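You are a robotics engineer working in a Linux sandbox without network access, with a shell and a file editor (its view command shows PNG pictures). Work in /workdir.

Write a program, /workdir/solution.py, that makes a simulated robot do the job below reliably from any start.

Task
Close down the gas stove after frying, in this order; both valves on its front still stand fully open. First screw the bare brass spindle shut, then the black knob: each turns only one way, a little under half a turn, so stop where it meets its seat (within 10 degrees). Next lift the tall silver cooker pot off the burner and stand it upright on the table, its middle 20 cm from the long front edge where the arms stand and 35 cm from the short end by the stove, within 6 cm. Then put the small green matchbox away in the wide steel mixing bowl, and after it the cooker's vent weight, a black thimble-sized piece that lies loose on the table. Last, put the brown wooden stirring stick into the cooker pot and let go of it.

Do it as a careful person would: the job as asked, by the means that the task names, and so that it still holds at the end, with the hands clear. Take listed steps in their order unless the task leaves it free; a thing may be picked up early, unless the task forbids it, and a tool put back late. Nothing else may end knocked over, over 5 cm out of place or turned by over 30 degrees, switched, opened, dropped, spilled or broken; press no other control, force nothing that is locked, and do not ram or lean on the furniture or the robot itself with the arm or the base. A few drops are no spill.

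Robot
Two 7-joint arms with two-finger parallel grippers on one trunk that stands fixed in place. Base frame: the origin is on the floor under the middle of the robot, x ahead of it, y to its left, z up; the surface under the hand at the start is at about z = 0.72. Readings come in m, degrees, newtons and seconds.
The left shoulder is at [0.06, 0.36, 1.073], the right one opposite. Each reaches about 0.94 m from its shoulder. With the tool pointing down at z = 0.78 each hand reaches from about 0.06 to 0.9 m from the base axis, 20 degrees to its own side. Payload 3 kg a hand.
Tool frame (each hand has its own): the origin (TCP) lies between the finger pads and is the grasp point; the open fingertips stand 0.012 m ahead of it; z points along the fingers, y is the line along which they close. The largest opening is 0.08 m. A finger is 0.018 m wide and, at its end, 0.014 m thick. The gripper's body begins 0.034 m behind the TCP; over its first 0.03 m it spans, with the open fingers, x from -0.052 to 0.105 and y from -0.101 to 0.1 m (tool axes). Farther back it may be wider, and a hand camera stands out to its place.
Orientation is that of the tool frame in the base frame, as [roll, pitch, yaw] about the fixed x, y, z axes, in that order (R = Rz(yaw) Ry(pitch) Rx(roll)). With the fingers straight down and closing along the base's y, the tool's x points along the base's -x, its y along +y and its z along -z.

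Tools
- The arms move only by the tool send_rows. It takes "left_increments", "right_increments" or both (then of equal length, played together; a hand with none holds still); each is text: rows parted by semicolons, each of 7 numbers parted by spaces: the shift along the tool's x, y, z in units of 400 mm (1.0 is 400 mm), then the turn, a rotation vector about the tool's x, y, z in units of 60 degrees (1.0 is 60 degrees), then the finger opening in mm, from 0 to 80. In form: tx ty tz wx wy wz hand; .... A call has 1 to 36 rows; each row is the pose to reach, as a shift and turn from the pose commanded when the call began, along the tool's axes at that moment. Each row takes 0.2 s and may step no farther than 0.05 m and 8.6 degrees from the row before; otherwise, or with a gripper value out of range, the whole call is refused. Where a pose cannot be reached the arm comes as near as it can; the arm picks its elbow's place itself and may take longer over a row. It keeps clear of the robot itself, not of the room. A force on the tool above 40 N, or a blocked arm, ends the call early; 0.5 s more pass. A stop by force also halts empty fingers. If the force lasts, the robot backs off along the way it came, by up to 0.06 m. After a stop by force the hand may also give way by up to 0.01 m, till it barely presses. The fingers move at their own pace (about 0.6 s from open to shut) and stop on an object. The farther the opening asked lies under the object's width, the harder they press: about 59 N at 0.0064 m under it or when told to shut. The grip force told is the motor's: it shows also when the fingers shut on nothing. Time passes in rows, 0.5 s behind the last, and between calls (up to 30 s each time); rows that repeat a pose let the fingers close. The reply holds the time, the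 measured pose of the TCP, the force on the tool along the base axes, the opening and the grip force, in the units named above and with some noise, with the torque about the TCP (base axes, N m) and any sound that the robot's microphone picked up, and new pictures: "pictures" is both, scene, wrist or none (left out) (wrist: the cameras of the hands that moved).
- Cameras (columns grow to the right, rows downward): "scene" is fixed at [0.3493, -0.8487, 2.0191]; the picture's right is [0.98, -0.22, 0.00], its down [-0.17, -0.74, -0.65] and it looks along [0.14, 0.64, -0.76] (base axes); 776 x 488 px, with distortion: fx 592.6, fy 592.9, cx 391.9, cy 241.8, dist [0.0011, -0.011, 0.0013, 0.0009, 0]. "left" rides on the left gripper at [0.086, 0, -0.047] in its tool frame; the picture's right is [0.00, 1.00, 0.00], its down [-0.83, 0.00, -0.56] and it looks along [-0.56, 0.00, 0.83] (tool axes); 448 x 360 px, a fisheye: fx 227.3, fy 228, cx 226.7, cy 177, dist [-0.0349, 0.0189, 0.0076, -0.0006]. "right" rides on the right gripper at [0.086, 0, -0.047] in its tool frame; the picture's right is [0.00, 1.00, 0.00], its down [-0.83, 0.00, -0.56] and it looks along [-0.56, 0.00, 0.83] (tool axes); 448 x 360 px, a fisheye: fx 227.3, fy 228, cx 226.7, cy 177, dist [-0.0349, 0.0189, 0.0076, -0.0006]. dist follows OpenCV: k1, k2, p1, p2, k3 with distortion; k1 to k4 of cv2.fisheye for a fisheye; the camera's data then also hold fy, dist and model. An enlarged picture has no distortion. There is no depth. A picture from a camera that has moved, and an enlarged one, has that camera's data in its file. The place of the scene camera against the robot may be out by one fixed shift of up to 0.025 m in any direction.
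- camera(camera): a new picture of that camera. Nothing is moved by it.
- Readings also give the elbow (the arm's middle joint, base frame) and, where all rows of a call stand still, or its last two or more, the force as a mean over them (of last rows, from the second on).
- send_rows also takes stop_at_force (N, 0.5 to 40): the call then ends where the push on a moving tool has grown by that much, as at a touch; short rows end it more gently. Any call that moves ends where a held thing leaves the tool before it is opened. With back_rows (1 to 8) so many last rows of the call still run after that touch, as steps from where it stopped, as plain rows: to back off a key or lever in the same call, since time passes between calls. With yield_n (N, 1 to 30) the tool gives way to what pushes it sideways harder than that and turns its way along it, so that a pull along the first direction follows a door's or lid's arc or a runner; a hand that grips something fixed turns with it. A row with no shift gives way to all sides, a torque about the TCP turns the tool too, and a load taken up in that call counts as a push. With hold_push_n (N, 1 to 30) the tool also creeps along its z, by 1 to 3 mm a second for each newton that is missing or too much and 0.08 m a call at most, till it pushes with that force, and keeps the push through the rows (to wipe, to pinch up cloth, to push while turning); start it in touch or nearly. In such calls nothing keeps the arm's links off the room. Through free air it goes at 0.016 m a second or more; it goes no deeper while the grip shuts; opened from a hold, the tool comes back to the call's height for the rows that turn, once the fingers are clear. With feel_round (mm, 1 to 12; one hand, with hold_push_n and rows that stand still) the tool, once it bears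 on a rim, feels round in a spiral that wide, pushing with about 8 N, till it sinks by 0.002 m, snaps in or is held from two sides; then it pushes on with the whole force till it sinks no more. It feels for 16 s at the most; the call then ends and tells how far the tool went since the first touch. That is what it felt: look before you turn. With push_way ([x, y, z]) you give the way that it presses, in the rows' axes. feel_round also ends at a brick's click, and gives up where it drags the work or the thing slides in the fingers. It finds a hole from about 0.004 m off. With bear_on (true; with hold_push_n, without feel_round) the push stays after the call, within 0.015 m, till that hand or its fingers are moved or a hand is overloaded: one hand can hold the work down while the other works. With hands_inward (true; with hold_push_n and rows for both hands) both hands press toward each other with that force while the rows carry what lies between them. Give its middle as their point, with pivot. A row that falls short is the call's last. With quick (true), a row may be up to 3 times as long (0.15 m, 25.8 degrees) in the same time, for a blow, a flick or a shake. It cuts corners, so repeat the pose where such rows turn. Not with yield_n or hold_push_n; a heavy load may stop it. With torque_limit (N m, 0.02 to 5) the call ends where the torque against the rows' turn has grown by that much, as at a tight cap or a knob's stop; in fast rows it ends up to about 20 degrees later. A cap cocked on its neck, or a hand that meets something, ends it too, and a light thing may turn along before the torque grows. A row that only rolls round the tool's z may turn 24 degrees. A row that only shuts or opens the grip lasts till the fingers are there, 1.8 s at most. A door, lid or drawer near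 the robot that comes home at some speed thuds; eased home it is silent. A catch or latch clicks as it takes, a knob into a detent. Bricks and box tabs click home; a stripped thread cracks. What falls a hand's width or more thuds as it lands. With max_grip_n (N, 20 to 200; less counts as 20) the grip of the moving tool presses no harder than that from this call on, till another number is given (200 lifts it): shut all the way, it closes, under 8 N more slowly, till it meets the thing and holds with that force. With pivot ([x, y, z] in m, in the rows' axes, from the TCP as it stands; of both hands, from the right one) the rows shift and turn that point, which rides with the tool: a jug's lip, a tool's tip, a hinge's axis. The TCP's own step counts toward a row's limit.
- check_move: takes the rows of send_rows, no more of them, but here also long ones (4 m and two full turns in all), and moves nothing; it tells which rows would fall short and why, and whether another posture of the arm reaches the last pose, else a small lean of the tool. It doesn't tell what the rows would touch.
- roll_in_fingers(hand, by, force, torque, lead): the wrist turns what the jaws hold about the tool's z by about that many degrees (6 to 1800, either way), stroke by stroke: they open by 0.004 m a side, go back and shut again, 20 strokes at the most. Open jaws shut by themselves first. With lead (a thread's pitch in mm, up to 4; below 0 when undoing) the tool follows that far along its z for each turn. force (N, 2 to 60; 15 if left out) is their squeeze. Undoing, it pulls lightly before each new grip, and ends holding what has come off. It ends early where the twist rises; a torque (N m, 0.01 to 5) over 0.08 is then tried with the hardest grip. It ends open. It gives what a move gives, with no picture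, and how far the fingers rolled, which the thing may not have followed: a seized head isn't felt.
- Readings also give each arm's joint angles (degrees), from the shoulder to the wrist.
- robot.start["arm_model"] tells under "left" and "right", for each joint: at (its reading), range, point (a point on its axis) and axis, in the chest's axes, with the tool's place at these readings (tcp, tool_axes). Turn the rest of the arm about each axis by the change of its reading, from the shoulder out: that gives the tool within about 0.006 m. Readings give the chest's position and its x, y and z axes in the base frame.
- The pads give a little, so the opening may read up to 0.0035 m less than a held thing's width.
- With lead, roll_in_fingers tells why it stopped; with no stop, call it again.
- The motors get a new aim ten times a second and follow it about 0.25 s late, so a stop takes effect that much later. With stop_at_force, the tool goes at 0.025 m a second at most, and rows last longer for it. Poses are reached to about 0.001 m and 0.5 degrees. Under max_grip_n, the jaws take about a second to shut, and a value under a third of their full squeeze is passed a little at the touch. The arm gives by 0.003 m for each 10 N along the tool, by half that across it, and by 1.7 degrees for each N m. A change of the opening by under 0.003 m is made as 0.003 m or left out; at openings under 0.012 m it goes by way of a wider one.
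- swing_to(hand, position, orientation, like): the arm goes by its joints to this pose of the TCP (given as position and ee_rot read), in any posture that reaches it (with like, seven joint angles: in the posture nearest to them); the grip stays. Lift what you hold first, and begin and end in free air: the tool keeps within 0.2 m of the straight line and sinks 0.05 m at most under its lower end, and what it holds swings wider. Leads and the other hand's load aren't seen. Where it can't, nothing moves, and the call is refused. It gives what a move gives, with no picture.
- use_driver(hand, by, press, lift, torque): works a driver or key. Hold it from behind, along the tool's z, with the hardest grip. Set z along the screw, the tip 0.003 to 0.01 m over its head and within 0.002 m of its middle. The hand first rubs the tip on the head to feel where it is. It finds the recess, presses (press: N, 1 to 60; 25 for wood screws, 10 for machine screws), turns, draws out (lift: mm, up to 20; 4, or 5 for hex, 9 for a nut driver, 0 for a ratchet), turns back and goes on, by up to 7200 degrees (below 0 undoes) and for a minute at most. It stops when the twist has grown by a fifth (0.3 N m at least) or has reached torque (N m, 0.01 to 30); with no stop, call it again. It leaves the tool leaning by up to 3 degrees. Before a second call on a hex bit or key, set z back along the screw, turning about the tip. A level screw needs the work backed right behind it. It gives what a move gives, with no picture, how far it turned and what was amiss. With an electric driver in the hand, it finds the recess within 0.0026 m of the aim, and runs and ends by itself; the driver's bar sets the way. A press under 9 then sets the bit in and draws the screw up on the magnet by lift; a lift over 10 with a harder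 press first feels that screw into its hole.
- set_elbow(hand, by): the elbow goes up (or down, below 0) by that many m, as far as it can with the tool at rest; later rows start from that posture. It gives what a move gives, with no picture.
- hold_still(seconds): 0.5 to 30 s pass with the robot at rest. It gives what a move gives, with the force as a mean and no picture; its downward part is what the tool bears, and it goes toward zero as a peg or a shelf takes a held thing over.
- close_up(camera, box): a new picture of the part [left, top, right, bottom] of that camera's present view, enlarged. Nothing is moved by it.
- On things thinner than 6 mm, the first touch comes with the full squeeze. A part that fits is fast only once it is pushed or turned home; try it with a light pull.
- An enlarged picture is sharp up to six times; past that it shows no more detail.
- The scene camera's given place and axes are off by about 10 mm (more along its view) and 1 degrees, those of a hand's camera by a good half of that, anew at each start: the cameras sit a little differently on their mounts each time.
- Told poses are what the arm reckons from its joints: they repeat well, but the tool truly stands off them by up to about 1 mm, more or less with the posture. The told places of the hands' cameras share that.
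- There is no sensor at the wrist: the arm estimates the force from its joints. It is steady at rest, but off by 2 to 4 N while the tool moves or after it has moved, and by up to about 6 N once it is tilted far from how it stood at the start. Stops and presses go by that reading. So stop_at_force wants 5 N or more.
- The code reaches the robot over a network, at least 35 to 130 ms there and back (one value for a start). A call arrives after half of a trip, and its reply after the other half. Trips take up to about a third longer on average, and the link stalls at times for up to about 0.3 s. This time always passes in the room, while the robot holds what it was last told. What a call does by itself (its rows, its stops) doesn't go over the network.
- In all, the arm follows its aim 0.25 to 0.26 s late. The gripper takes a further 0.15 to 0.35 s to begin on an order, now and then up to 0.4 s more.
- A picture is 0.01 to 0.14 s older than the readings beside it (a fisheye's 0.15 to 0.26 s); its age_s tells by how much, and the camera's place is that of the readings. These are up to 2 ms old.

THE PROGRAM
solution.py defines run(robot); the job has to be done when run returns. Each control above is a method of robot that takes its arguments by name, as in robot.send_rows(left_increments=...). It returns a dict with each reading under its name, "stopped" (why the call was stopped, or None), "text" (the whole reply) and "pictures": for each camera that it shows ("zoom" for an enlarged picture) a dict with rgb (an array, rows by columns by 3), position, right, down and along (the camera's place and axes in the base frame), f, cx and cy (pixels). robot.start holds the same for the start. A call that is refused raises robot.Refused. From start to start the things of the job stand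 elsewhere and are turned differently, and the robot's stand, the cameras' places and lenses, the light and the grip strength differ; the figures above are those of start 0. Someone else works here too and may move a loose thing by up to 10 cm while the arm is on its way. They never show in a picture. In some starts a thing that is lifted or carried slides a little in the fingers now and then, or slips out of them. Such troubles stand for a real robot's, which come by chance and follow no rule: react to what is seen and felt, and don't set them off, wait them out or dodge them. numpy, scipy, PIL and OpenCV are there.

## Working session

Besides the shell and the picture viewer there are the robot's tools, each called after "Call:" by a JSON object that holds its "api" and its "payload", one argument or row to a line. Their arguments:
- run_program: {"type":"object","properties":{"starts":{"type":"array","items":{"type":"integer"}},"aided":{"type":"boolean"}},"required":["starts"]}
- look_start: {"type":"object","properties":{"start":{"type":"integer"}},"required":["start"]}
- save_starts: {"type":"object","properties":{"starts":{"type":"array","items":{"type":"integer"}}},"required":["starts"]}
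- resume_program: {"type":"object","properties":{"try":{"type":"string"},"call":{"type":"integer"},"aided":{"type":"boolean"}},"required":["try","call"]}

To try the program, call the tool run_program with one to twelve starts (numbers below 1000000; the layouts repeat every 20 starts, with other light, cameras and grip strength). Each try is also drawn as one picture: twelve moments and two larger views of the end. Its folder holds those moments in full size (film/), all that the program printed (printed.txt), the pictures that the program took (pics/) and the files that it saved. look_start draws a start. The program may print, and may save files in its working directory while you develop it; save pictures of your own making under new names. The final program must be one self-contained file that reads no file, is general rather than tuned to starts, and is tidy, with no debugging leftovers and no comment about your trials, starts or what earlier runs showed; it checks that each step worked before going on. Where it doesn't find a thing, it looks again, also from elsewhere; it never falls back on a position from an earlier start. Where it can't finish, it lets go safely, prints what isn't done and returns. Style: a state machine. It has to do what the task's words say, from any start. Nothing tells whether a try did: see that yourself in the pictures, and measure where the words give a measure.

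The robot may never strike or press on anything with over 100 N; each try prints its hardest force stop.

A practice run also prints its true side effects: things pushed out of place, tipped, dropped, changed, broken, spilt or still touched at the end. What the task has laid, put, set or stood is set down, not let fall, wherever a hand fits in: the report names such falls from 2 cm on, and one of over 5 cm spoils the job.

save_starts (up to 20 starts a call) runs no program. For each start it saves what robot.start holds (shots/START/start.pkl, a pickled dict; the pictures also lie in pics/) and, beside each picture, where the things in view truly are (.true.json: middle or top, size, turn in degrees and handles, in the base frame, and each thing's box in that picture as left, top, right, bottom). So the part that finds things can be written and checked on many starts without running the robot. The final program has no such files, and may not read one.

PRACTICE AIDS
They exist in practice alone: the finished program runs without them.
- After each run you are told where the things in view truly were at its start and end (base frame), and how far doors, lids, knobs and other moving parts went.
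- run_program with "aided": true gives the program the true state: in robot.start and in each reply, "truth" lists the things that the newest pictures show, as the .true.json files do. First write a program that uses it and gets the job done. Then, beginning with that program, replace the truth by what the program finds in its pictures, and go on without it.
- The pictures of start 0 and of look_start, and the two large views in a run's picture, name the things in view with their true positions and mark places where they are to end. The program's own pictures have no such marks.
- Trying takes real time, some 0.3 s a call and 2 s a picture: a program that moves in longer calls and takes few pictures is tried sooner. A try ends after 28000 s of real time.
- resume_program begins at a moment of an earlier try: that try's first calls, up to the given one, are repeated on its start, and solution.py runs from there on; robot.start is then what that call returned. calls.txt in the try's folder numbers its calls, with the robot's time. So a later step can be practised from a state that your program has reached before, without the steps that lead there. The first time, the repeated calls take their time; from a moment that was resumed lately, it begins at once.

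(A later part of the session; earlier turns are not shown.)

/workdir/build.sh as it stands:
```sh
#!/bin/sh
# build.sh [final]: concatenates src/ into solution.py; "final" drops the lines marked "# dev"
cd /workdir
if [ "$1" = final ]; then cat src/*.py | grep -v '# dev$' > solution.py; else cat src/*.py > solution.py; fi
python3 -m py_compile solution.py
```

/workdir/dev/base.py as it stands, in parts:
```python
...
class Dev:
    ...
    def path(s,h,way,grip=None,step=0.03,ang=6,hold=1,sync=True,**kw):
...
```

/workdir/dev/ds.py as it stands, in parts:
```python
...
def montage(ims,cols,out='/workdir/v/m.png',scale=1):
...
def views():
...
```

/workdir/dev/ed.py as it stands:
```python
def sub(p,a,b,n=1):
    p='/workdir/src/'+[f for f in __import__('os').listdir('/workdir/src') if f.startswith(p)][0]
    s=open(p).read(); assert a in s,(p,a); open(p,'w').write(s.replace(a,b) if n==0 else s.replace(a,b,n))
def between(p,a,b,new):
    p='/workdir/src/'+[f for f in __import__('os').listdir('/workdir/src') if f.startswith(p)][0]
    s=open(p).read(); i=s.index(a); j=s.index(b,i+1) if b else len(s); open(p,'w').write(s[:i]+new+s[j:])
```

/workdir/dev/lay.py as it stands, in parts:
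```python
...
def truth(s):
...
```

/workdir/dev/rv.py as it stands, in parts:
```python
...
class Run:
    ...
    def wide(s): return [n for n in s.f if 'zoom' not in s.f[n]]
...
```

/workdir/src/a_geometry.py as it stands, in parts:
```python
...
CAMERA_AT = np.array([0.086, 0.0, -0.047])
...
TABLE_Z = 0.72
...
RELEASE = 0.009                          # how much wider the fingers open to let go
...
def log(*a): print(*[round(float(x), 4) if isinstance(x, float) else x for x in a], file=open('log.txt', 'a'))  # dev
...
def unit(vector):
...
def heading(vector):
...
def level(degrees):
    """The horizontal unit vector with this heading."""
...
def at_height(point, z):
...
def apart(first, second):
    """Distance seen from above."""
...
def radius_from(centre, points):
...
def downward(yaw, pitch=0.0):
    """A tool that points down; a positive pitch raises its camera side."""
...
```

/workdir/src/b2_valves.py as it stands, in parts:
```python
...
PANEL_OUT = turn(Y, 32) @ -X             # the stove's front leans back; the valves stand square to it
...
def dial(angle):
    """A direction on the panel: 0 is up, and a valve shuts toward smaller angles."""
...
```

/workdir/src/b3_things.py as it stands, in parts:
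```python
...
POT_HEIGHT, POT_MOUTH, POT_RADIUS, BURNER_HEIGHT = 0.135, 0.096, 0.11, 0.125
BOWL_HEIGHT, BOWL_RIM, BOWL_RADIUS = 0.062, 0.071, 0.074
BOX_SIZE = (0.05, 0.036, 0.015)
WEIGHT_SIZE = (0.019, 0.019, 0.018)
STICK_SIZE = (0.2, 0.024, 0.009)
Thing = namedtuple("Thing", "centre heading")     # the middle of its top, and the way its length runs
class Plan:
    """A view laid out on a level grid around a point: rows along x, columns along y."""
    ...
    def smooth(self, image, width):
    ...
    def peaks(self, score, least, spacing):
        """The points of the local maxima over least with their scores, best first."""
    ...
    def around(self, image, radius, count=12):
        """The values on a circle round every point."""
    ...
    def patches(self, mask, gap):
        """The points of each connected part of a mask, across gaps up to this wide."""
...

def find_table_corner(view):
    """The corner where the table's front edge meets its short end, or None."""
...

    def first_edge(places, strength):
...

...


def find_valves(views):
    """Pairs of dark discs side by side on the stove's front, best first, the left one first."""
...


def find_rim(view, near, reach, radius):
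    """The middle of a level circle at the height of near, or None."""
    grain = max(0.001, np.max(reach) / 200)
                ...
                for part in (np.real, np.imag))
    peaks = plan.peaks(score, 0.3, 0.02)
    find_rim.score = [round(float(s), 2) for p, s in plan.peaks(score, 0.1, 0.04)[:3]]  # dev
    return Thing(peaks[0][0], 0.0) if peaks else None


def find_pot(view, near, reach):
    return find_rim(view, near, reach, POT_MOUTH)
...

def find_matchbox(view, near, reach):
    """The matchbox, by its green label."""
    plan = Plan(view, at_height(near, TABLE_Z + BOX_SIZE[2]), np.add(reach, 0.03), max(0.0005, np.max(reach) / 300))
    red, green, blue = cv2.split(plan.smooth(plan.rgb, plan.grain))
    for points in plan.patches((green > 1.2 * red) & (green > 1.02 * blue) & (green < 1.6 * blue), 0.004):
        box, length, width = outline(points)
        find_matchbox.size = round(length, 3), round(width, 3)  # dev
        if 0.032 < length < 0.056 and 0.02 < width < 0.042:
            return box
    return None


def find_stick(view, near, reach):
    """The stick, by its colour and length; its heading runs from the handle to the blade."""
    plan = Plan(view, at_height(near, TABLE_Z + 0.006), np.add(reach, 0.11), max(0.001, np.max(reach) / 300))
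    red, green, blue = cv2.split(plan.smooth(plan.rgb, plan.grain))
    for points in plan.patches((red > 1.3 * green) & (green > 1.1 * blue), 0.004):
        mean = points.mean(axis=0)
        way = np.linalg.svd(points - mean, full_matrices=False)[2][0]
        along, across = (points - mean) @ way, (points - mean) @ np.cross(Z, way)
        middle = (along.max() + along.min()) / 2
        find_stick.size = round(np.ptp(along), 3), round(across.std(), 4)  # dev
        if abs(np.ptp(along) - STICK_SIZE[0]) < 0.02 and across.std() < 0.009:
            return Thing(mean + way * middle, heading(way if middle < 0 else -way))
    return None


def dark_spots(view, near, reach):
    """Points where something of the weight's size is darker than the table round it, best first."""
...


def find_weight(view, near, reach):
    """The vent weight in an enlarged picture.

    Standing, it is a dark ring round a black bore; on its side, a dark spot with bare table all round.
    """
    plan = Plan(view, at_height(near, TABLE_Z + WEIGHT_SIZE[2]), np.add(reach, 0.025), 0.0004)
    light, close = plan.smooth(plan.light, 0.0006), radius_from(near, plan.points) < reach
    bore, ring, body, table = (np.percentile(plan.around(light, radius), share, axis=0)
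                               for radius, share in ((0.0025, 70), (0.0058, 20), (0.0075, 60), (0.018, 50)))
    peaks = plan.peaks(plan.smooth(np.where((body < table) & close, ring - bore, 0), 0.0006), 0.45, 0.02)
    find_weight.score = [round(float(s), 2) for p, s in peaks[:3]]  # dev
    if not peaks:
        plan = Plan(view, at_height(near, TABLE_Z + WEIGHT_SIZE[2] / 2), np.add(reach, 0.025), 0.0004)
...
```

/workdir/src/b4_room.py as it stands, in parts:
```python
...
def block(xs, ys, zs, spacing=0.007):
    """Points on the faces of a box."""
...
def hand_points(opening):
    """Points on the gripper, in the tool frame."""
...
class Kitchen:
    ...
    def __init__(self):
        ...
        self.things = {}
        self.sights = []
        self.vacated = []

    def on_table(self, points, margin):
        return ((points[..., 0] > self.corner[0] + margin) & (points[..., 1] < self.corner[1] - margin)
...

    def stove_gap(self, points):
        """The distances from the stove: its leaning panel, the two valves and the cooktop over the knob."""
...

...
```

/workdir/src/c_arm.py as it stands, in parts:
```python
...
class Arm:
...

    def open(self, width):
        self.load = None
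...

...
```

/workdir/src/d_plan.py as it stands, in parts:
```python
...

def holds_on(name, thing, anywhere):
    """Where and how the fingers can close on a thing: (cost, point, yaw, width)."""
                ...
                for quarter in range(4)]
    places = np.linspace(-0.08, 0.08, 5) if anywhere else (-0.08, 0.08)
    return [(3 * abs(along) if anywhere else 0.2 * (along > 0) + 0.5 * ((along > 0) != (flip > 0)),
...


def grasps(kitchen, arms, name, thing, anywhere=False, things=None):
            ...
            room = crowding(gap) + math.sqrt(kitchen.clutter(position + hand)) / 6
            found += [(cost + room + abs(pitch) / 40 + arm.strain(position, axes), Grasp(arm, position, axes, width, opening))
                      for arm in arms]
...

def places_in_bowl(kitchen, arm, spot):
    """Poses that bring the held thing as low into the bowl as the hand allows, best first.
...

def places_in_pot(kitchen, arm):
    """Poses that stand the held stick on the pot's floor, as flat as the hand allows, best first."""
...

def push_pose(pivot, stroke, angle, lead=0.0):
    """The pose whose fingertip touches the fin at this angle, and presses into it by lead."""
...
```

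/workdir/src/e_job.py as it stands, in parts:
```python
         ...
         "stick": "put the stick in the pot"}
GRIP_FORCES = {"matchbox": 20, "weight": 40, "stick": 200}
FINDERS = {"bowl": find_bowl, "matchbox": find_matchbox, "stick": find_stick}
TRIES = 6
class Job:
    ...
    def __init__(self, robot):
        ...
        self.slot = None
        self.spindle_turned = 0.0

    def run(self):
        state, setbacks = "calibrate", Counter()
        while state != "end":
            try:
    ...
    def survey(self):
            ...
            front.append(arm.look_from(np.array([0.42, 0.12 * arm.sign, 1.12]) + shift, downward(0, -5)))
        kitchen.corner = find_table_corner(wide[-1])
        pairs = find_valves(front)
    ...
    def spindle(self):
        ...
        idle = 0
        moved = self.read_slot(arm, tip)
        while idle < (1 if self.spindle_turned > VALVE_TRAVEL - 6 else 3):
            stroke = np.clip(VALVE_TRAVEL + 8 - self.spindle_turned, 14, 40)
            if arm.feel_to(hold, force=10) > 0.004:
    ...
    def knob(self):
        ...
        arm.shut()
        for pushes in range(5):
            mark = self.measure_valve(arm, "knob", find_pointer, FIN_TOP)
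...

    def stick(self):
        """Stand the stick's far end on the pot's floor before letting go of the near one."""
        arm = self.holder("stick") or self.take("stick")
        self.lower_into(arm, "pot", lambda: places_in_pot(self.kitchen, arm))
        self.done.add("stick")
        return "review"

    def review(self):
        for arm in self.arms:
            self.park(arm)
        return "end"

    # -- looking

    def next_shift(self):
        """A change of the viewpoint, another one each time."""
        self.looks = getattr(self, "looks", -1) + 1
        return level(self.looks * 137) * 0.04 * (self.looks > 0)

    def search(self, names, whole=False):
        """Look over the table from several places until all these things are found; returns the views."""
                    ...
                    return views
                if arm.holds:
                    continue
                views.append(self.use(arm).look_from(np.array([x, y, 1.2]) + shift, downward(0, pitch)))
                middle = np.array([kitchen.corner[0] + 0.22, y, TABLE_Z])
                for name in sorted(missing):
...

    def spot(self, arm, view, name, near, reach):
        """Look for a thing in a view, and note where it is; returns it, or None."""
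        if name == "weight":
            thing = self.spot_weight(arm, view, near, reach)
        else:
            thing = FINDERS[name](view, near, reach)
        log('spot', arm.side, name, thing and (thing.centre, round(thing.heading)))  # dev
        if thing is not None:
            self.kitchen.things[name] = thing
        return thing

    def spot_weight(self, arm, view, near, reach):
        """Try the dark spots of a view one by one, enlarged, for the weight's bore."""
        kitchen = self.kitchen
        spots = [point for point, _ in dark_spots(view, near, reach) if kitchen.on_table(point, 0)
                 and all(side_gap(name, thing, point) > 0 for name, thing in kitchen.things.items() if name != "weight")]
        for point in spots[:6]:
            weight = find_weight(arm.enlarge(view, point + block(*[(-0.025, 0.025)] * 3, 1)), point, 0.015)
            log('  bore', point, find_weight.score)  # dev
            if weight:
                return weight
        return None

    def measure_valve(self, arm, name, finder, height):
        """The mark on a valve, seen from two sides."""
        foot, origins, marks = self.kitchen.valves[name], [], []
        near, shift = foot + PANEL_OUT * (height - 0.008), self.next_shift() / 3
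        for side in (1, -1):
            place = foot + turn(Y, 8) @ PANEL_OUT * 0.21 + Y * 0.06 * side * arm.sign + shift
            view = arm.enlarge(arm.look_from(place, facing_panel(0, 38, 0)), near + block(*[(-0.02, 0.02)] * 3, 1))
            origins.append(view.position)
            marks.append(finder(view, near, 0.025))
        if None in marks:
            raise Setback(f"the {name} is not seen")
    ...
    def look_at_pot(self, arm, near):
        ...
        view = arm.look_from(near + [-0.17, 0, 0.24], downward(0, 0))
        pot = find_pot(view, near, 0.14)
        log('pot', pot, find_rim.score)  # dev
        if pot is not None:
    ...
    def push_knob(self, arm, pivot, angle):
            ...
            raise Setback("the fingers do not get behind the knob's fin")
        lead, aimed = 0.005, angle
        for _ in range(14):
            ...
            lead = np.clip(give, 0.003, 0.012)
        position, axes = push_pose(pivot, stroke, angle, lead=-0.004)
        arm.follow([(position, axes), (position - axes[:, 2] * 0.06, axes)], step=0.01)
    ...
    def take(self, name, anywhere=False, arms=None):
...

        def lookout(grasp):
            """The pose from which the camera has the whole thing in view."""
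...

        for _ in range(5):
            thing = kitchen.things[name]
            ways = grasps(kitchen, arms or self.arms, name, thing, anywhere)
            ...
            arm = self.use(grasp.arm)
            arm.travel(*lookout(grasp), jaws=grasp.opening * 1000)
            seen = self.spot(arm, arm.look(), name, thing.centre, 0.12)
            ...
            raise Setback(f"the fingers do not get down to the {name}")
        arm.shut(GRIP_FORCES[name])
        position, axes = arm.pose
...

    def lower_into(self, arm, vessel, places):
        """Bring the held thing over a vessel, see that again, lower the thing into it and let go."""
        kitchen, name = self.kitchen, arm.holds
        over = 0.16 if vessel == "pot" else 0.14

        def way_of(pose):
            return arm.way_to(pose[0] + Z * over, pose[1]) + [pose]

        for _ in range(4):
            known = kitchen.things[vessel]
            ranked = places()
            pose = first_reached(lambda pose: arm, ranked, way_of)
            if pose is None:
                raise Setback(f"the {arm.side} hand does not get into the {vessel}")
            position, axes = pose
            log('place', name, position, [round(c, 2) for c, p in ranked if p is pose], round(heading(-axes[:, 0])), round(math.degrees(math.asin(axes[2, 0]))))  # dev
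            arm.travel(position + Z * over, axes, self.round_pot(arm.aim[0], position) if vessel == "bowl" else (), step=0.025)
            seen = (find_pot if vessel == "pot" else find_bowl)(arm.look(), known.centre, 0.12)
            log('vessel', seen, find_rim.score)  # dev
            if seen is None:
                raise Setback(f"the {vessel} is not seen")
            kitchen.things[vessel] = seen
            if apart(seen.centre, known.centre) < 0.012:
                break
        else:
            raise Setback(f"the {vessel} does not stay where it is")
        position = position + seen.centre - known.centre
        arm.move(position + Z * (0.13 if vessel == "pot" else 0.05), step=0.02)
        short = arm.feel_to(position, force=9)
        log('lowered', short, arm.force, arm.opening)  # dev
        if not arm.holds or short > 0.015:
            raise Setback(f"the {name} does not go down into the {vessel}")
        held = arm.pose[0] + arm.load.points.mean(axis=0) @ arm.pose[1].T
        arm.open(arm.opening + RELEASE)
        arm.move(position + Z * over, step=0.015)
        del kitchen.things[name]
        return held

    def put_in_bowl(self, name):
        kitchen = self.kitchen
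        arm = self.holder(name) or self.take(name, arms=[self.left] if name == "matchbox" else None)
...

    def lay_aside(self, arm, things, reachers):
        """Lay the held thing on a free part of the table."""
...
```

```bash
cd /workdir; cat > /tmp/a.py <<'E'
exec(open('/workdir/dev/rv.py').read())
ims=[]
for r in ('020_start8','020_start12','019_start0','019_start11','019_start17'):
    R=Run(r); 
    calls=[l.split() for l in open(R.d+'/calls.txt')]
    z=[n for n in R.f if 'zoom' in R.f[n] and n>200]
    for n in z:
        v=R[n]
        if v.focal[0]<900: ims.append(v.rgb); print(r,n,v.focal[0])
montage(ims[:12],4,scale=0.8)
E
python3 /tmp/a.py; ls runs/020_start12/film
```

```text
020_start8 205 506.6
020_start8 206 693.9
020_start8 228 774.0
020_start8 233 834.7
020_start8 234 694.5
020_start8 266 439.6
020_start8 267 883.1
020_start8 311 456.1
020_start8 312 707.1
020_start8 313 499.8
020_start8 326 689.6
020_start8 342 595.5
020_start8 347 523.0
020_start8 352 796.2
020_start8 400 541.2
020_start8 409 838.3
020_start8 414 639.6
020_start8 415 697.6
020_start8 418 864.4
020_start8 428 809.5
020_start8 432 711.0
020_start8 433 855.9
020_start8 459 833.9
020_start8 460 886.1
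020_start8 462 675.2
020_start8 474 258.5
020_start8 480 722.9
020_start8 495 265.4
020_start8 496 735.9
020_start8 525 534.8
020_start12 292 537.4
020_start12 318 571.4
019_start0 239 541.6
019_start0 270 602.9
019_start11 202 812.9
019_start11 203 887.1
019_start11 208 551.1
019_start11 210 612.9
019_start11 211 531.2
019_start11 214 898.4
019_start11 216 785.0
019_start11 217 797.1
019_start11 299 527.2
019_start11 325 570.2
019_start17 213 812.1
019_start17 217 839.2
019_start17 218 828.5
019_start17 219 797.1
019_start17 222 842.0
019_start17 223 767.1
019_start17 225 736.6
019_start17 229 521.2
019_start17 230 577.8
019_start17 231 452.1
019_start17 272 478.8
019_start17 284 790.6
019_start17 293 713.6
019_start17 296 806.2
019_start17 298 800.3
019_start17 302 564.3
019_start17 303 873.2
019_start17 308 881.1
019_start17 312 780.3
019_start17 313 874.1
019_start17 314 748.7
019_start17 315 895.3
019_start17 318 540.8
019_start17 319 482.4
019_start17 327 735.2
019_start17 333 889.1
019_start17 336 564.0
019_start17 353 745.8
019_start17 356 889.1
019_start17 360 857.8
019_start17 362 761.1
019_start17 363 740.8
019_start17 366 538.9
019_start17 375 869.3
019_start17 385 733.1
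019_start17 388 518.5
019_start17 395 780.3
019_start17 396 779.5
019_start17 397 865.4
019_start17 398 817.2
019_start17 401 510.3
019_start17 402 460.4
019_start17 403 532.7
019_start17 404 616.3
019_start17 407 804.5
019_start17 408 895.3
019_start17 409 682.3
019_start17 410 677.5
019_start17 416 726.3
019_start17 417 659.1
019_start17 422 716.3
019_start17 424 693.9
019_start17 447 333.5
00_0s.png
01_25s.png
02_50s.png
03_83s.png
04_108s.png
05_140s.png
06_176s.png
07_222s.png
08_277s.png
09_379s.png
10_468s.png
11_565s.png
```

View /workdir/v/m.png

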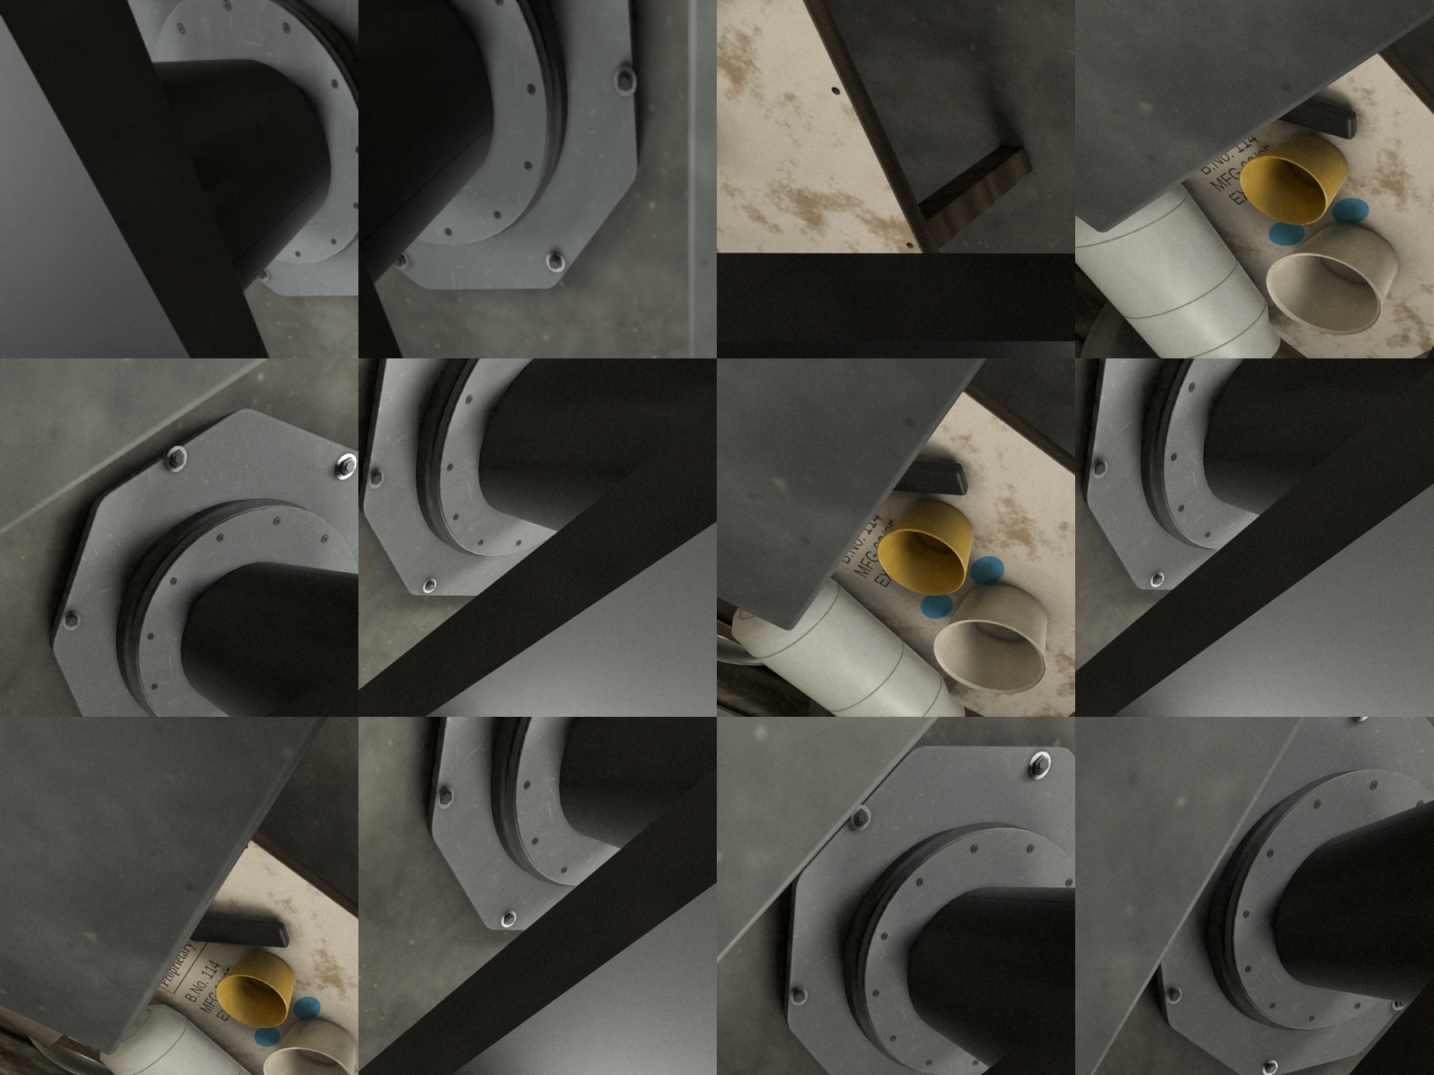

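```bash
cd /workdir; cat > /tmp/a.py <<'E'
exec(open('/workdir/dev/rv.py').read())
ims=[]
for r,ns in (('020_start8',[525]),('020_start12',[318]),('019_start0',[270]),('019_start11',[325])):
    R=Run(r); ims+=[R[n].rgb for n in ns]
montage(ims,4,scale=0.6)
E
python3 /tmp/a.py
```

```text
(no output)
```

View /workdir/v/m.png

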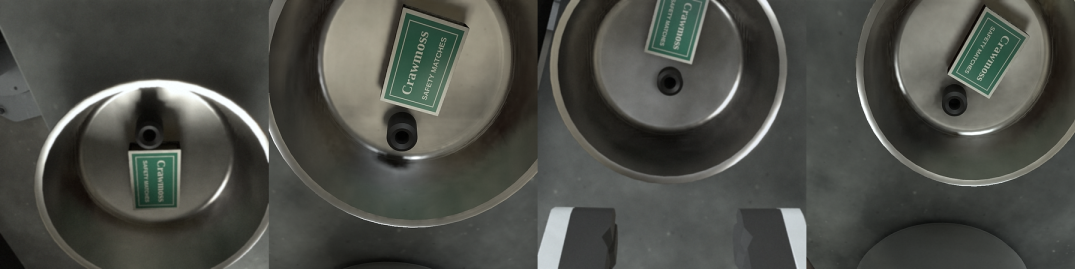

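```bash
cd /workdir; for r in runs/019_* runs/020_*; do echo -n "$r: "; sed -n '/STATE knob/,/STATE make_room/p' $r/log.txt | grep -E "push|^knob" | awk '/^knob/{printf "\n   K%s (%s %s %s):", $2,$4,$5,$6} /push/{printf " %d/%d/%s/%s", $2,$3,$4,$5}'; echo; done; ls dev; sed -n 1,60p dev/clr3.py 2>/dev/null | cut -c1-220
```

```text
runs/019_start0: 
   K160.0 (0.6721 -0.093 0.7882]): 145/140/3.4/10 125/127/3.9/11 112/115/4.8/12 100/95/3.6/12 80/83/4.4/12 68/64/3.4/11 53/51/2.9/11
   K57.0 (0.6725 -0.0928 0.7871]): 42/36/3.7/8 21/26/4.9/11 11/19/6.6/12 4/2/6.3/11 0/-5/7.1/15 0/-6/7.8/17 0/-6/8.3/17 0/-7/8.7/19 0/-7/9.1/19 0/-7/9.4/19 0/-8/9.6/21
   K0.0 (0.6715 -0.0929 0.788):
runs/019_start11: 
   K160.0 (0.7211 -0.0911 0.7881]): 145/144/4.7/8 129/129/4.7/9 114/113/4.5/9 98/98/4.4/8 83/85/4.9/9 70/65/3.6/8 53/54/3.9/9
   K61.0 (0.7211 -0.0919 0.7873]): 46/43/4.1/7 28/29/4.4/10 14/21/6.0/12 6/7/6.4/12 0/-8/6.6/15 0/-8/6.7/15 0/-8/6.8/15 0/-8/7.0/15 0/-8/7.1/15 0/-8/7.2/15 0/-8/7.3/16 0/-9/7.3/17 0/-8/7.4/15 0/-9/7.3/17
   K0.0 (0.7206 -0.0916 0.7879]):
runs/019_start17: 
   K160.0 (0.7227 -0.0423 0.7869]): 145/147/5.8/11 132/132/5.8/15 117/124/7.6/16 109/106/6.9/16 91/82/4.6/13 67/78/7.6/15 63/50/4.6/12
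   K61.0 (0.7222 -0.0422 0.7867]): 46/47/5.4/10 32/32/5.5/9 17/26/7.5/13 11/14/8.3/15 0/4/9.2/17 0/-11/8.7/16 0/-11/8.2/15 0/-11/7.8/15 0/-10/7.5/13 0/-9/7.4/13 0/-9/7.2/13 0/-9/7.1/13 0/-9/6.9/13 0/-9/6.8/13
   K0.0 (0.722 -0.0421 0.787):
runs/020_start0: 
   K160.0 (0.6716 -0.0927 0.7882]): 145/139/3.2/12 124/125/3.6/13 110/109/3.2/13 94/94/3.3/13 79/81/3.7/14 66/61/2.5/12 53/54/3.2/13
   K60.5 (0.6722 -0.0927 0.7871]): 45/34/2.3/7 19/27/4.8/10 12/17/6.0/12 2/1/5.8/12 0/-5/6.8/15 0/-6/7.5/16 0/-6/8.1/17 0/-7/8.6/18 0/-7/9.0/18 0/-7/9.4/19 0/-8/9.6/20
   K0.0 (0.6712 -0.0928 0.7881]):
runs/020_start12: 
   K160.0 (0.6703 -0.0433 0.7878]): 145/148/6.7/13 133/134/7.0/14 119/117/6.5/15 102/112/9.0/18 97/93/7.9/16 78/75/7.0/16 60/71/9.7/20 56/50/8.3/17
   K62.0 (0.671 -0.0431 0.7861]): 47/45/4.4/11 30/29/4.2/11 14/27/7.2/16 12/18/8.5/19 3/13/10.6/24 0/5/11.7/26
   K21.5 (0.6695 -0.0431 0.7886]): 6/12/6.4/14 0/11/8.9/19 0/8/10.7/22
   K19.5 (0.669 -0.0426 0.789): 4/9/6.2/12 0/7/9.7/20
   K19.5 (0.6698 -0.0435 0.7877]): 4/12/6.8/14 0/10/9.0/19 0/8/10.8/22
   K19.5 (0.6702 -0.0428 0.7885]): 4/11/6.6/11 0/8/8.5/17 0/-2/9.9/18
   K0.0 (0.6694 -0.0433 0.7881]):
runs/020_start3: 
   K160.0 (0.6703 -0.0916 0.7872]): 145/138/2.9/9 123/124/3.4/10 109/110/3.7/9 95/93/3.2/9 78/80/3.8/10 65/57/1.9/7
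   K66.0 (0.6699 -0.0909 0.7874]): 51/46/3.6/5 31/30/3.4/4 15/22/4.9/6 7/13/6.2/8 0/2/6.6/9 0/-10/6.2/10 0/-10/5.9/10 0/-9/5.7/8 0/-9/5.5/8 0/-9/5.3/9 0/-9/5.1/9 0/-9/4.9/9 0/-9/4.8/9 0/-9/4.6/8
   K0.0 (0.67 -0.0915 0.7883]):
runs/020_start8: 
   K160.0 (0.0076 0.787 ]): 145/146/5.5/13 131/134/6.3/13 119/125/7.9/16 110/101/5.7/15 86/84/5.1/12 69/78/7.6/14 63/47/4.0/12
   K59.0 (0.008 0.787 ]): 44/41/4.2/7 26/32/5.6/9 17/22/6.9/12 7/12/8.0/14 0/-1/7.7/15 0/-11/7.2/15 0/-10/6.8/15 0/-10/6.5/15 0/-9/6.3/13 0/-9/6.2/13 0/-9/6.0/13 0/-9/5.8/13 0/-9/5.7/13 0/-9/5.5/13
   K0.0 (0.0077 0.7879] ):
base.py
cal.py
clr.py
clr2.py
clr3.py
ds.py
e1.py
e10.py
e11.py
e2.py
e3.py
e4.py
e5.py
e6.py
e7.py
e8.py
e9.py
ed.py
fing.py
geo.py
geo2.py
geo3.py
kin.py
kin2.py
lay.py
lg.sh
push.py
push2.py
push3.py
rv.py
t1.py
t2.py
t3.py
t4.py
t5.py
t6.py
t7.py
t8.py
t9.py
import sys; sys.path.insert(0,'dev')
from clr import *
from scipy.optimize import minimize
B=BODY[::3]
def ori(x): return Rot.from_rotvec(np.radians(x[0]*u+x[1]*Y)).as_matrix()@frame(-a,rot(a,x[2])@Y)   # x0: lean toward -y/+y, x1: lean up
def ev(x,s,ths,detail=False):
    R=ori(x); op=np.clip(x[3],0,80)/1000; F=fingers(op); idle=F[F[:,1]*s<0][::3]
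    m=(1,'')
    for th in ths:
        f=fin(th); back=np.cross(a,f)
        tip=piv+a*0.020+f*0.018+back*0.013
        T=tip-R@np.array([0,s*(op/2+0.007),0.012])
        c=clear(np.vstack([B,idle])@R.T+T)
        Q=idle@R.T+T-piv; c['knob']=(dcyl(np.c_[Q@u,Q@Y,Q@a],(0,0),0.019,0.028).min()+0.012) if op>0.002 else 1
        k=min(c,key=c.get); m=min(m,(c[k],k+str(th)))
    return m if detail else -m[0]+0.002*max(0,np.hypot(x[0],x[1])-30)
rng=np.random.default_rng(0)
if __name__=='__main__':
  print(ori([20,0,0])[:,2],ori([0,20,0])[:,2])
  for ths in ((160,120,80,40,0),(160,120,80),(80,40,0),(340,300,260),(260,220,180),(160,120),(120,80),(80,40),(40,0),(220,180)):
    C=[(np.r_[rng.uniform(-30,30,2),rng.uniform(0,360),rng.choice([0,30,55,80,80])],rng.choice([-1,1])) for _ in range(1500)]
    C.sort(key=lambda c:ev(*c,ths)); out=[]
    for x,s in C[:8]:
        o=minimize(ev,x,args=(s,ths),method='Nelder-Mead',options=dict(initial_simplex=np.vstack([x,x+np.eye(4)*6]),maxfev=150)); out.append((round(-o.fun*1000,1),o.x.round(0).tolist(),int(s),ev(o.x,s,ths,1)[1]))
    out.sort(reverse=True); print(ths); [print('    ',o) for o in out[:4]]
```

```bash
cd /workdir; cat > /tmp/e.py <<'E'
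exec(open('/workdir/dev/ed.py').read())
between('b3','def find_table_corner','def find_valves','''def first_edge(places, steps, least):
    """The first place with a step in brightness that is over least and the largest around."""
    edges = (steps == maximum_filter(steps, 25)) & (steps > least)
    return places[edges][0] if edges.any() else None


def find_table_corner(views):
    """The corner where the table's front edge meets its short end, or None; the last view is near that end."""
    steps = []
    for view in views:
        plan = Plan(view, np.array([0.25, 0.7 * view.position[1], TABLE_Z]), (0.19, 0.28), 0.002)
        light = plan.smooth(plan.light, 0.002)
        steps.append(np.abs(np.median(light[6:] - light[:-6], axis=1)))
    front = first_edge(plan.points[3:-3, 0, 0][::-1], np.mean(steps, axis=0)[::-1], 0.1)
    if front is None:
        return None
    plan = Plan(views[-1], np.array([front + 0.2, 0.45, TABLE_Z]), (0.19, 0.22), 0.002)
    light = plan.smooth(plan.light, 0.002)
    steps = np.percentile(np.abs(light[:, 6:] - light[:, :-6]), 35, axis=0)
    end = first_edge(plan.points[0, 3:-3, 1], steps, max(0.08, 0.3 * steps.max()))
    return None if end is None else np.array([front, end, TABLE_Z])


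''')
sub('b3','"""The middle of a level circle at the height of near, or None."""','"""The level circles of this radius at the height of near, best first."""')
sub('b3','''    peaks = plan.peaks(score, 0.3, 0.02)
''','')
sub('b3','    return Thing(peaks[0][0], 0.0) if peaks else None\n\n\ndef find_pot','    return [Thing(point, 0.0) for point, _ in plan.peaks(score, 0.3, 0.02)]\n\n\ndef find_pot')
between('b3','def find_matchbox','def dark_spots','''def find_matchbox(view, near, reach):
    """Whatever looks like the matchbox's green label."""
    plan = Plan(view, at_height(near, TABLE_Z + BOX_SIZE[2]), np.add(reach, 0.03), max(0.0005, np.max(reach) / 300))
    red, green, blue = cv2.split(plan.smooth(plan.rgb, plan.grain))
    boxes = map(outline, plan.patches((green > 1.2 * red) & (green > 1.02 * blue) & (green < 1.6 * blue), 0.004))
    return [box for box, length, width in boxes if 0.032 < length < 0.056 and 0.02 < width < 0.042]


def brown_bars(view, middle, reach):
    """Narrow brown things at the height of middle, with their lengths; their headings run to the wider end."""
    plan = Plan(view, middle, reach, max(0.001, np.max(reach) / 400))
    red, green, blue = cv2.split(plan.smooth(plan.rgb, plan.grain))
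    for points in plan.patches((red > 1.3 * green) & (green > 1.1 * blue), 0.004):
        mean = points.mean(axis=0)
        way = np.linalg.svd(points - mean, full_matrices=False)[2][0]
        along, across = (points - mean) @ way, (points - mean) @ np.cross(Z, way)
        halfway = (along.max() + along.min()) / 2
        if across.std() < 0.009:
            yield Thing(mean + way * halfway, heading(way if halfway < 0 else -way)), np.ptp(along)


def find_stick(view, near, reach):
    """Whatever has the stick's colour and length."""
    bars = brown_bars(view, at_height(near, TABLE_Z + 0.006), np.add(reach, 0.11))
    return [bar for bar, length in bars if abs(length - STICK_SIZE[0]) < 0.02]


''')
between('b3','def find_weight',None,'''def find_weight(view, near, reach):
    """Whatever looks like the standing vent weight in an enlarged picture: a dark ring round a black bore."""
    plan = Plan(view, at_height(near, TABLE_Z + WEIGHT_SIZE[2]), np.add(reach, 0.025), 0.0004)
    light, close = plan.smooth(plan.light, 0.0006), radius_from(near, plan.points) < reach
    bore, ring, body, table = (np.percentile(plan.around(light, radius), share, axis=0)
                               for radius, share in ((0.0025, 70), (0.0058, 20), (0.0075, 60), (0.018, 50)))
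    score = plan.smooth(np.where((body < table) & close, ring - bore, 0), 0.0006)
    find_weight.score = [round(float(s), 2) for p, s in plan.peaks(score, 0.2, 0.02)[:3]]  # dev
    return [Thing(point, 0.0) for point, _ in plan.peaks(score, 0.45, 0.02)]


''')
sub('b4','''    def stove_gap''','''    def may_lie(self, name, point):
        """Whether a thing can lie at a point: on the table, and not where another one is."""
        return self.on_table(point, -0.012) and all(
            side_gap(other, thing, point) > 0 for other, thing in self.things.items() if other != name)

    def stove_gap''')
E
python3 /tmp/e.py; cat > /tmp/a.py <<'E'
exec(open('/workdir/dev/rv.py').read())
sys.path.insert(0,'/workdir/dev'); from lay import truth
for d in sorted(glob.glob('/workdir/runs/019_*')+glob.glob('/workdir/runs/020_*')):
    s=int(d.split('start')[1]); R=Run(d); w=R.wide(); T=truth(s%20); c=np.array(T['cooking table']['top'])+[-.352,.739,0]
    print(s,find_table_corner([R[w[2]],R[w[4]]])-c)
exec(open('/workdir/dev/ds.py').read())
for n,d,V in views(): print(n,find_table_corner([V['right_s0'],V['left_s0']])-d['off'].round(2)-[.183,.423,.72])
E
python3 /tmp/a.py
```

```text
0 [-0.007  0.001  0.   ]
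11 [-0.003 -0.001  0.   ]
17 [-0.003  0.027  0.   ]
0 [-0.009  0.001  0.   ]
12 [-0.007 -0.001  0.   ]
3 [-0.003  0.001  0.   ]
8 [-0.003  0.001  0.   ]
013_start0 [-0.007  0.001  0.   ]
016_start23 [-0.005 -0.001  0.   ]
016_start25 [-0.005  0.007  0.   ]
016_start26 [-0.007  0.003  0.   ]
016_start28 [-0.005  0.001  0.   ]
016_start31 [-0.005 -0.001  0.   ]
016_start36 [-0.005  0.009  0.   ]
```

```bash
cd /workdir; cat > /tmp/e.py <<'E'
exec(open('/workdir/dev/ed.py').read())
sub('b3','''def first_edge(places, steps, least):
    """The first place with a step in brightness that is over least and the largest around."""
    edges = (steps == maximum_filter(steps, 25)) & (steps > least)''','''def first_edge(places, steps, least, window):
    """The first place with a step in brightness that is over least and the largest in its window."""
    edges = (steps == maximum_filter(steps, window)) & (steps > least)''')
sub('b3','[::-1], 0.1)','[::-1], 0.1, 25)')
sub('b3','max(0.08, 0.3 * steps.max()))','max(0.08, 0.3 * steps.max()), 5)')
E
python3 /tmp/e.py; python3 /tmp/a.py
```

```text
0 [-0.007  0.001  0.   ]
11 [-0.003 -0.001  0.   ]
17 [-0.003  0.005  0.   ]
0 [-0.009  0.001  0.   ]
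12 [-0.007 -0.001  0.   ]
3 [-0.003  0.001  0.   ]
8 [-0.003  0.001  0.   ]
013_start0 [-0.007  0.001  0.   ]
016_start23 [-0.005 -0.001  0.   ]
016_start25 [-0.005  0.007  0.   ]
016_start26 [-0.007  0.003  0.   ]
016_start28 [-0.005  0.001  0.   ]
016_start31 [-0.005 -0.001  0.   ]
016_start36 [-0.005 -0.003  0.   ]
```

```bash
cd /workdir; cat > /tmp/e.py <<'E'
exec(open('/workdir/dev/ed.py').read())
# --- arm
sub('c_','''    def open(self, width):''','''    def touch_down(self):
        """Lower the fingertips from just above the table until they rest on it lightly."""
        position, axes = self.aim
        before = self.force[2]
        for depth in np.arange(1, 7) * 0.001:
            self.follow([(position - Z * depth, axes)], rest=1)
            if self.force[2] > before + 3 and self.pose[0][2] > self.aim[0][2] + 0.0005:
                break
        log('touch', depth, before, self.force[2], self.pose[0][2])  # dev
        self.follow([(at_height(position, self.pose[0][2] + 0.0002), axes)])

    def open(self, width):''')
# --- plan
sub('d_','''    places = np.linspace(-0.08, 0.08, 5) if anywhere else (-0.08, 0.08)''','''    places = np.linspace(-0.07, 0.07, 5) if anywhere else (-0.07, 0.07)''')
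sub('d_','''            found += [(cost + room + abs(pitch) / 40 + arm.strain(position, axes), Grasp''','''            slant = abs(pitch) / (15 if name == "stick" else 40)
            found += [(cost + room + slant + arm.strain(position, axes), Grasp''')
sub('d_','''def holds_on(''','''def lookout(point, axes, height):
    """The pose of a tool turned like this whose camera sees a point clear of the fingers, from this much higher."""
    eye = axes @ unit([-0.32, 0, 1])
    return point - eye * height / -eye[2] - axes @ CAMERA_AT, axes


def holds_on(''')
between('d_','def places_in_bowl','def places_in_pot','''def places_in_bowl(kitchen, arm):
    """Poses that bring the held thing as low into the bowl as the hand allows, best first.

    The matchbox lies toward one side, which leaves room for the weight beside it.
    """
    bowl, load, found = kitchen.things["bowl"], arm.load, []
    hand = hand_points(load.width + RELEASE)
    ring = bowl.centre + np.array([level(angle) for angle in range(0, 360, 10)]) * 0.029
    for yaw in range(0, 360, 15):
        for pitch in PITCHES:
            axes = downward(yaw, pitch)
            held = load.points @ axes.T
            middle = held.mean(axis=0)
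            if load.name == "matchbox":
                length = np.append(np.linalg.svd((held - middle)[:, :2], full_matrices=False)[2][0], 0)
                spots = [bowl.centre + length * side for side in (-0.011, 0.011)]
            elif kitchen.box_in_bowl is None:
                spots = [bowl.centre]
            else:
                spots = [ring[side_gap("matchbox", kitchen.box_in_bowl, ring).argmax()]]
            for spot in spots:
                position = at_height(spot - middle, BOWL_FLOOR - held[:, 2].min())
                position = position + Z * lift_over_wall("bowl", bowl, position + hand @ axes.T, 0.004)
                fall = position[2] + middle[2] - SIZES[load.name][2] / 2 - BOWL_FLOOR
                tilt = np.ptp(held[:, 2]) - SIZES[load.name][2]
                gap = kitchen.gap(position + hand @ axes.T, ("bowl", load.name))
                if fall < 0.035 and gap > 0.004:
                    room = crowding(gap) + math.sqrt(kitchen.clutter(position + hand @ axes.T)) / 3
                    found.append((100 * fall + 40 * tilt + room + arm.strain(position, axes), (position, axes)))
    return sorted(found, key=lambda entry: entry[0])


''')
sub('d_','''def push_pose(pivot, stroke, angle, lead=0.0):''','''def push_pose(pivot, stroke, angle, lead=0.0):''')
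sub('b3','BOWL_HEIGHT, BOWL_RIM, BOWL_RADIUS = 0.062, 0.071, 0.074','BOWL_HEIGHT, BOWL_RIM, BOWL_RADIUS, BOWL_FLOOR = 0.062, 0.071, 0.074, TABLE_Z + 0.004')
sub('b4','''        self.sights = []
        self.vacated = []

''','''        self.box_in_bowl = None
        self.sights = []
        self.vacated = []

''')
# --- job
sub('e_','GRIP_FORCES = {"matchbox": 20, "weight": 40, "stick": 200}\nFINDERS = {"bowl": find_bowl,','GRIP_FORCES = {"matchbox": 20, "weight": 30, "stick": 30}\nFINDERS = {"pot": find_pot, "bowl": find_bowl,')
sub('e_','''        self.spindle_turned = 0.0

''','''        self.spindle_turned = 0.0
        self.last_strokes = 0
        self.looks = 0

''')
sub('e_','find_table_corner(wide[-1])','find_table_corner(wide)')
sub('e_','''        moved = self.read_slot(arm, tip)
        while idle''','''        self.read_slot(arm, tip)
        while idle''')
sub('e_','''            moved = self.read_slot(arm, tip)
            idle = idle + 1 if moved < 4 else 0
            log('spindle', stroke, moved, self.spindle_turned)  # dev''','''            idle = idle + 1 if self.read_slot(arm, tip) < 4 else 0
            log('spindle', stroke, self.spindle_turned)  # dev''')
sub('e_','for pushes in range(5):','for _ in range(5):')
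between('e_','    def stick(self):','    def search(','''    def stick(self):
        """Stand the stick's far end on the pot's floor before letting go of the near one."""
        arm = self.holder("stick") or self.take("stick")
        self.lower_into(arm, "pot", places_in_pot)
        return "review"

    def review(self):
        for arm in self.arms:
            self.park(arm)
        return "end"

    # -- looking

    def next_shift(self):
        """A change of the viewpoint, another one each time."""
        self.looks += 1
        return level(self.looks * 137) * 0.04 * (self.looks > 1)

''')
between('e_','    def spot(self','    def measure_valve','''    def spot(self, arm, view, name, near, reach):
        """Look for a thing in a view, and note where it is; returns it, or None."""
        kitchen = self.kitchen
        if name == "weight":
            spots = [point for point, _ in dark_spots(view, near, reach) if kitchen.may_lie(name, point)]
            found = (weight for point in spots[:6] for weight in self.weights_at(arm, view, point))
        else:
            found = FINDERS[name](view, near, reach)
        thing = next((thing for thing in found if kitchen.may_lie(name, thing.centre)), None)
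        log('spot', arm.side, name, thing and (thing.centre, round(thing.heading)), {'weight': getattr(find_weight, 'score', 0), 'bowl': getattr(find_rim, 'score', 0), 'pot': getattr(find_rim, 'score', 0)}.get(name, ''))  # dev
        if thing is not None:
            kitchen.things[name] = thing
        return thing

    def weights_at(self, arm, view, point, reach=0.015):
        return find_weight(arm.enlarge(view, point + block(*[(-reach - 0.01, reach + 0.01)] * 3, 1)), point, reach)

    def lies_in(self, arm, view, name, vessel):
        """Whether a view from above shows a thing inside a vessel."""
        centre = self.kitchen.things[vessel].centre
        if name == "stick":
            found = [bar for bar, length in brown_bars(view, centre - Z * 0.08, 0.12) if length > 0.08]
        elif name == "matchbox":
            found = find_matchbox(view, centre, 0.05)
        else:
            found = self.weights_at(arm, view, at_height(centre, BOWL_FLOOR), 0.045)
        found = [thing for thing in found if apart(thing.centre, centre) < VESSELS[vessel].floor]
        log('lies_in', name, [(t.centre - centre, round(t.heading)) for t in found])  # dev
        if found and name == "matchbox":
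            self.kitchen.box_in_bowl = found[0]
        return bool(found)

''')
sub('e_','''        pot = find_pot(view, near, 0.14)
''','''        pot = next(iter(find_pot(view, near, 0.14)), None)
''')
between('e_','        lead, aimed = 0.005, angle','        position, axes = push_pose(pivot, stroke, angle, lead=-0.004)','''        most = min(0.012 + 0.002 * self.last_strokes, 0.018)
        self.last_strokes += stroke
        lead, aimed, idle = 0.005, angle, 0
        for _ in range(16):
            start, aimed = min(angle, aimed), max(angle - 15, end)
            if arm.follow([push_pose(pivot, stroke, part, lead) for part in np.linspace(start, aimed, 4)[1:]], step=0.004):
                break
            before = angle
            angle = min(np.arange(aimed - 20, aimed + 45),
                        key=lambda part: abs((arm.pose[0] - push_pose(pivot, stroke, part)[0]) @ dial(part + 90)))
            give = (arm.pose[0] - arm.aim[0]) @ dial(angle + 90)
            idle = idle + 1 if before - angle < 2 else 0
            log('  push', aimed, angle, round(give * 1000, 1), round(np.linalg.norm(arm.force)), 'lead', lead, 'oab', np.array([PANEL_OUT, dial(angle), dial(angle + 90)]) @ (arm.pose[0] - arm.aim[0]) * 1000, np.array([PANEL_OUT, dial(angle), dial(angle + 90)]) @ arm.force)  # dev
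            if idle >= (1 if angle < -3 else 4) or stroke == 0 and angle < end + 5:
                break
            lead = np.clip(give + 0.002 * (aimed == 0), 0.003, most)
''')
between('e_','        def lookout(grasp):','        for _ in range(5):\n            thing = kitchen','''        def hover(grasp):
            return lookout(thing.centre, grasp.axes, 0.27) if name == "stick" else (grasp.position + Z * 0.14, grasp.axes)

        def way_of(grasp):
            return grasp.arm.way_to(*hover(grasp)) + [(grasp.position + Z * lift, grasp.axes) for lift in (0.14, 0)]

''')
sub('e_','arm.travel(*lookout(grasp), jaws','arm.travel(*hover(grasp), jaws')
sub('e_','''        arm.shut(GRIP_FORCES[name])''','''        if name == "stick":
            arm.touch_down()
        arm.shut(GRIP_FORCES[name])''')
between('e_','    def lower_into','    def lay_aside','''    def lower_into(self, arm, vessel, places):
        """Bring the held thing over a vessel, see that again, lower the thing into it, let go and look."""
        kitchen, name = self.kitchen, arm.holds
        height, over, near = (0.24, 0.2, 0.13) if vessel == "pot" else (0.18, 0.1, 0.05)

        def hover(pose, higher=0.0):
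            return lookout(kitchen.things[vessel].centre, downward(heading(pose[1][:, 1]) - 90), height + higher)

        def way_of(pose):
            return arm.way_to(*hover(pose)) + [(pose[0] + Z * over, pose[1]), pose]

        for _ in range(4):
            known = kitchen.things[vessel]
            ranked = places(kitchen, arm)
            pose = first_reached(lambda pose: arm, ranked, way_of)
            if pose is None:
                raise Setback(f"the {arm.side} hand does not get into the {vessel}")
            position, axes = pose
            log('place', name, position, [round(c, 2) for c, p in ranked if p is pose], round(heading(-axes[:, 0])), round(math.degrees(math.asin(axes[2, 0]))))  # dev
            arm.travel(*hover(pose), self.round_pot(arm.aim[0], position) if vessel == "bowl" else (), step=0.025, within=0.008)
            seen = self.spot(arm, arm.look(), vessel, known.centre, 0.12)
            if seen is None:
                arm.follow([hover(pose, 0.14)])
                if not self.spot(arm, arm.look(), vessel, known.centre, 0.2):
                    raise Setback(f"the {vessel} is not seen")
            elif apart(seen.centre, known.centre) < 0.012:
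                break
        else:
            raise Setback(f"the {vessel} does not stay where it is")
        position = position + seen.centre - known.centre
        arm.move(position + Z * over, axes, step=0.02)
        arm.move(position + Z * near, step=0.02)
        short = arm.feel_to(position, force=9)
        log('lowered', short, arm.force, arm.opening)  # dev
        if not arm.holds or short > 0.015:
            raise Setback(f"the {name} does not go down into the {vessel}")
        arm.open(arm.opening + RELEASE)
        arm.follow([(position + Z * over, axes), hover(pose)], step=0.015)
        if not self.lies_in(arm, arm.look(), name, vessel):
            log('NOT SEEN IN', name)  # dev
            print(f"the {name} is not seen in the {vessel}")
        del kitchen.things[name]
        self.done.add(name)

    def put_in_bowl(self, name):
        arm = self.holder(name) or self.take(name, arms=[self.left] if name == "matchbox" else None)
        self.lower_into(arm, "bowl", places_in_bowl)

''')
sub('e_','''                if arm.holds:
                    arm.feel_to(at_height(arm.aim[0], TABLE_Z), force=6)
                    arm.open(arm.opening + 0.03)
''','''                if arm.holds in SIZES:
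                    self.lay_aside(arm, self.kitchen.things, [arm])
''')
E
python3 /tmp/e.py; ./build.sh
```

```text
(no output)
```

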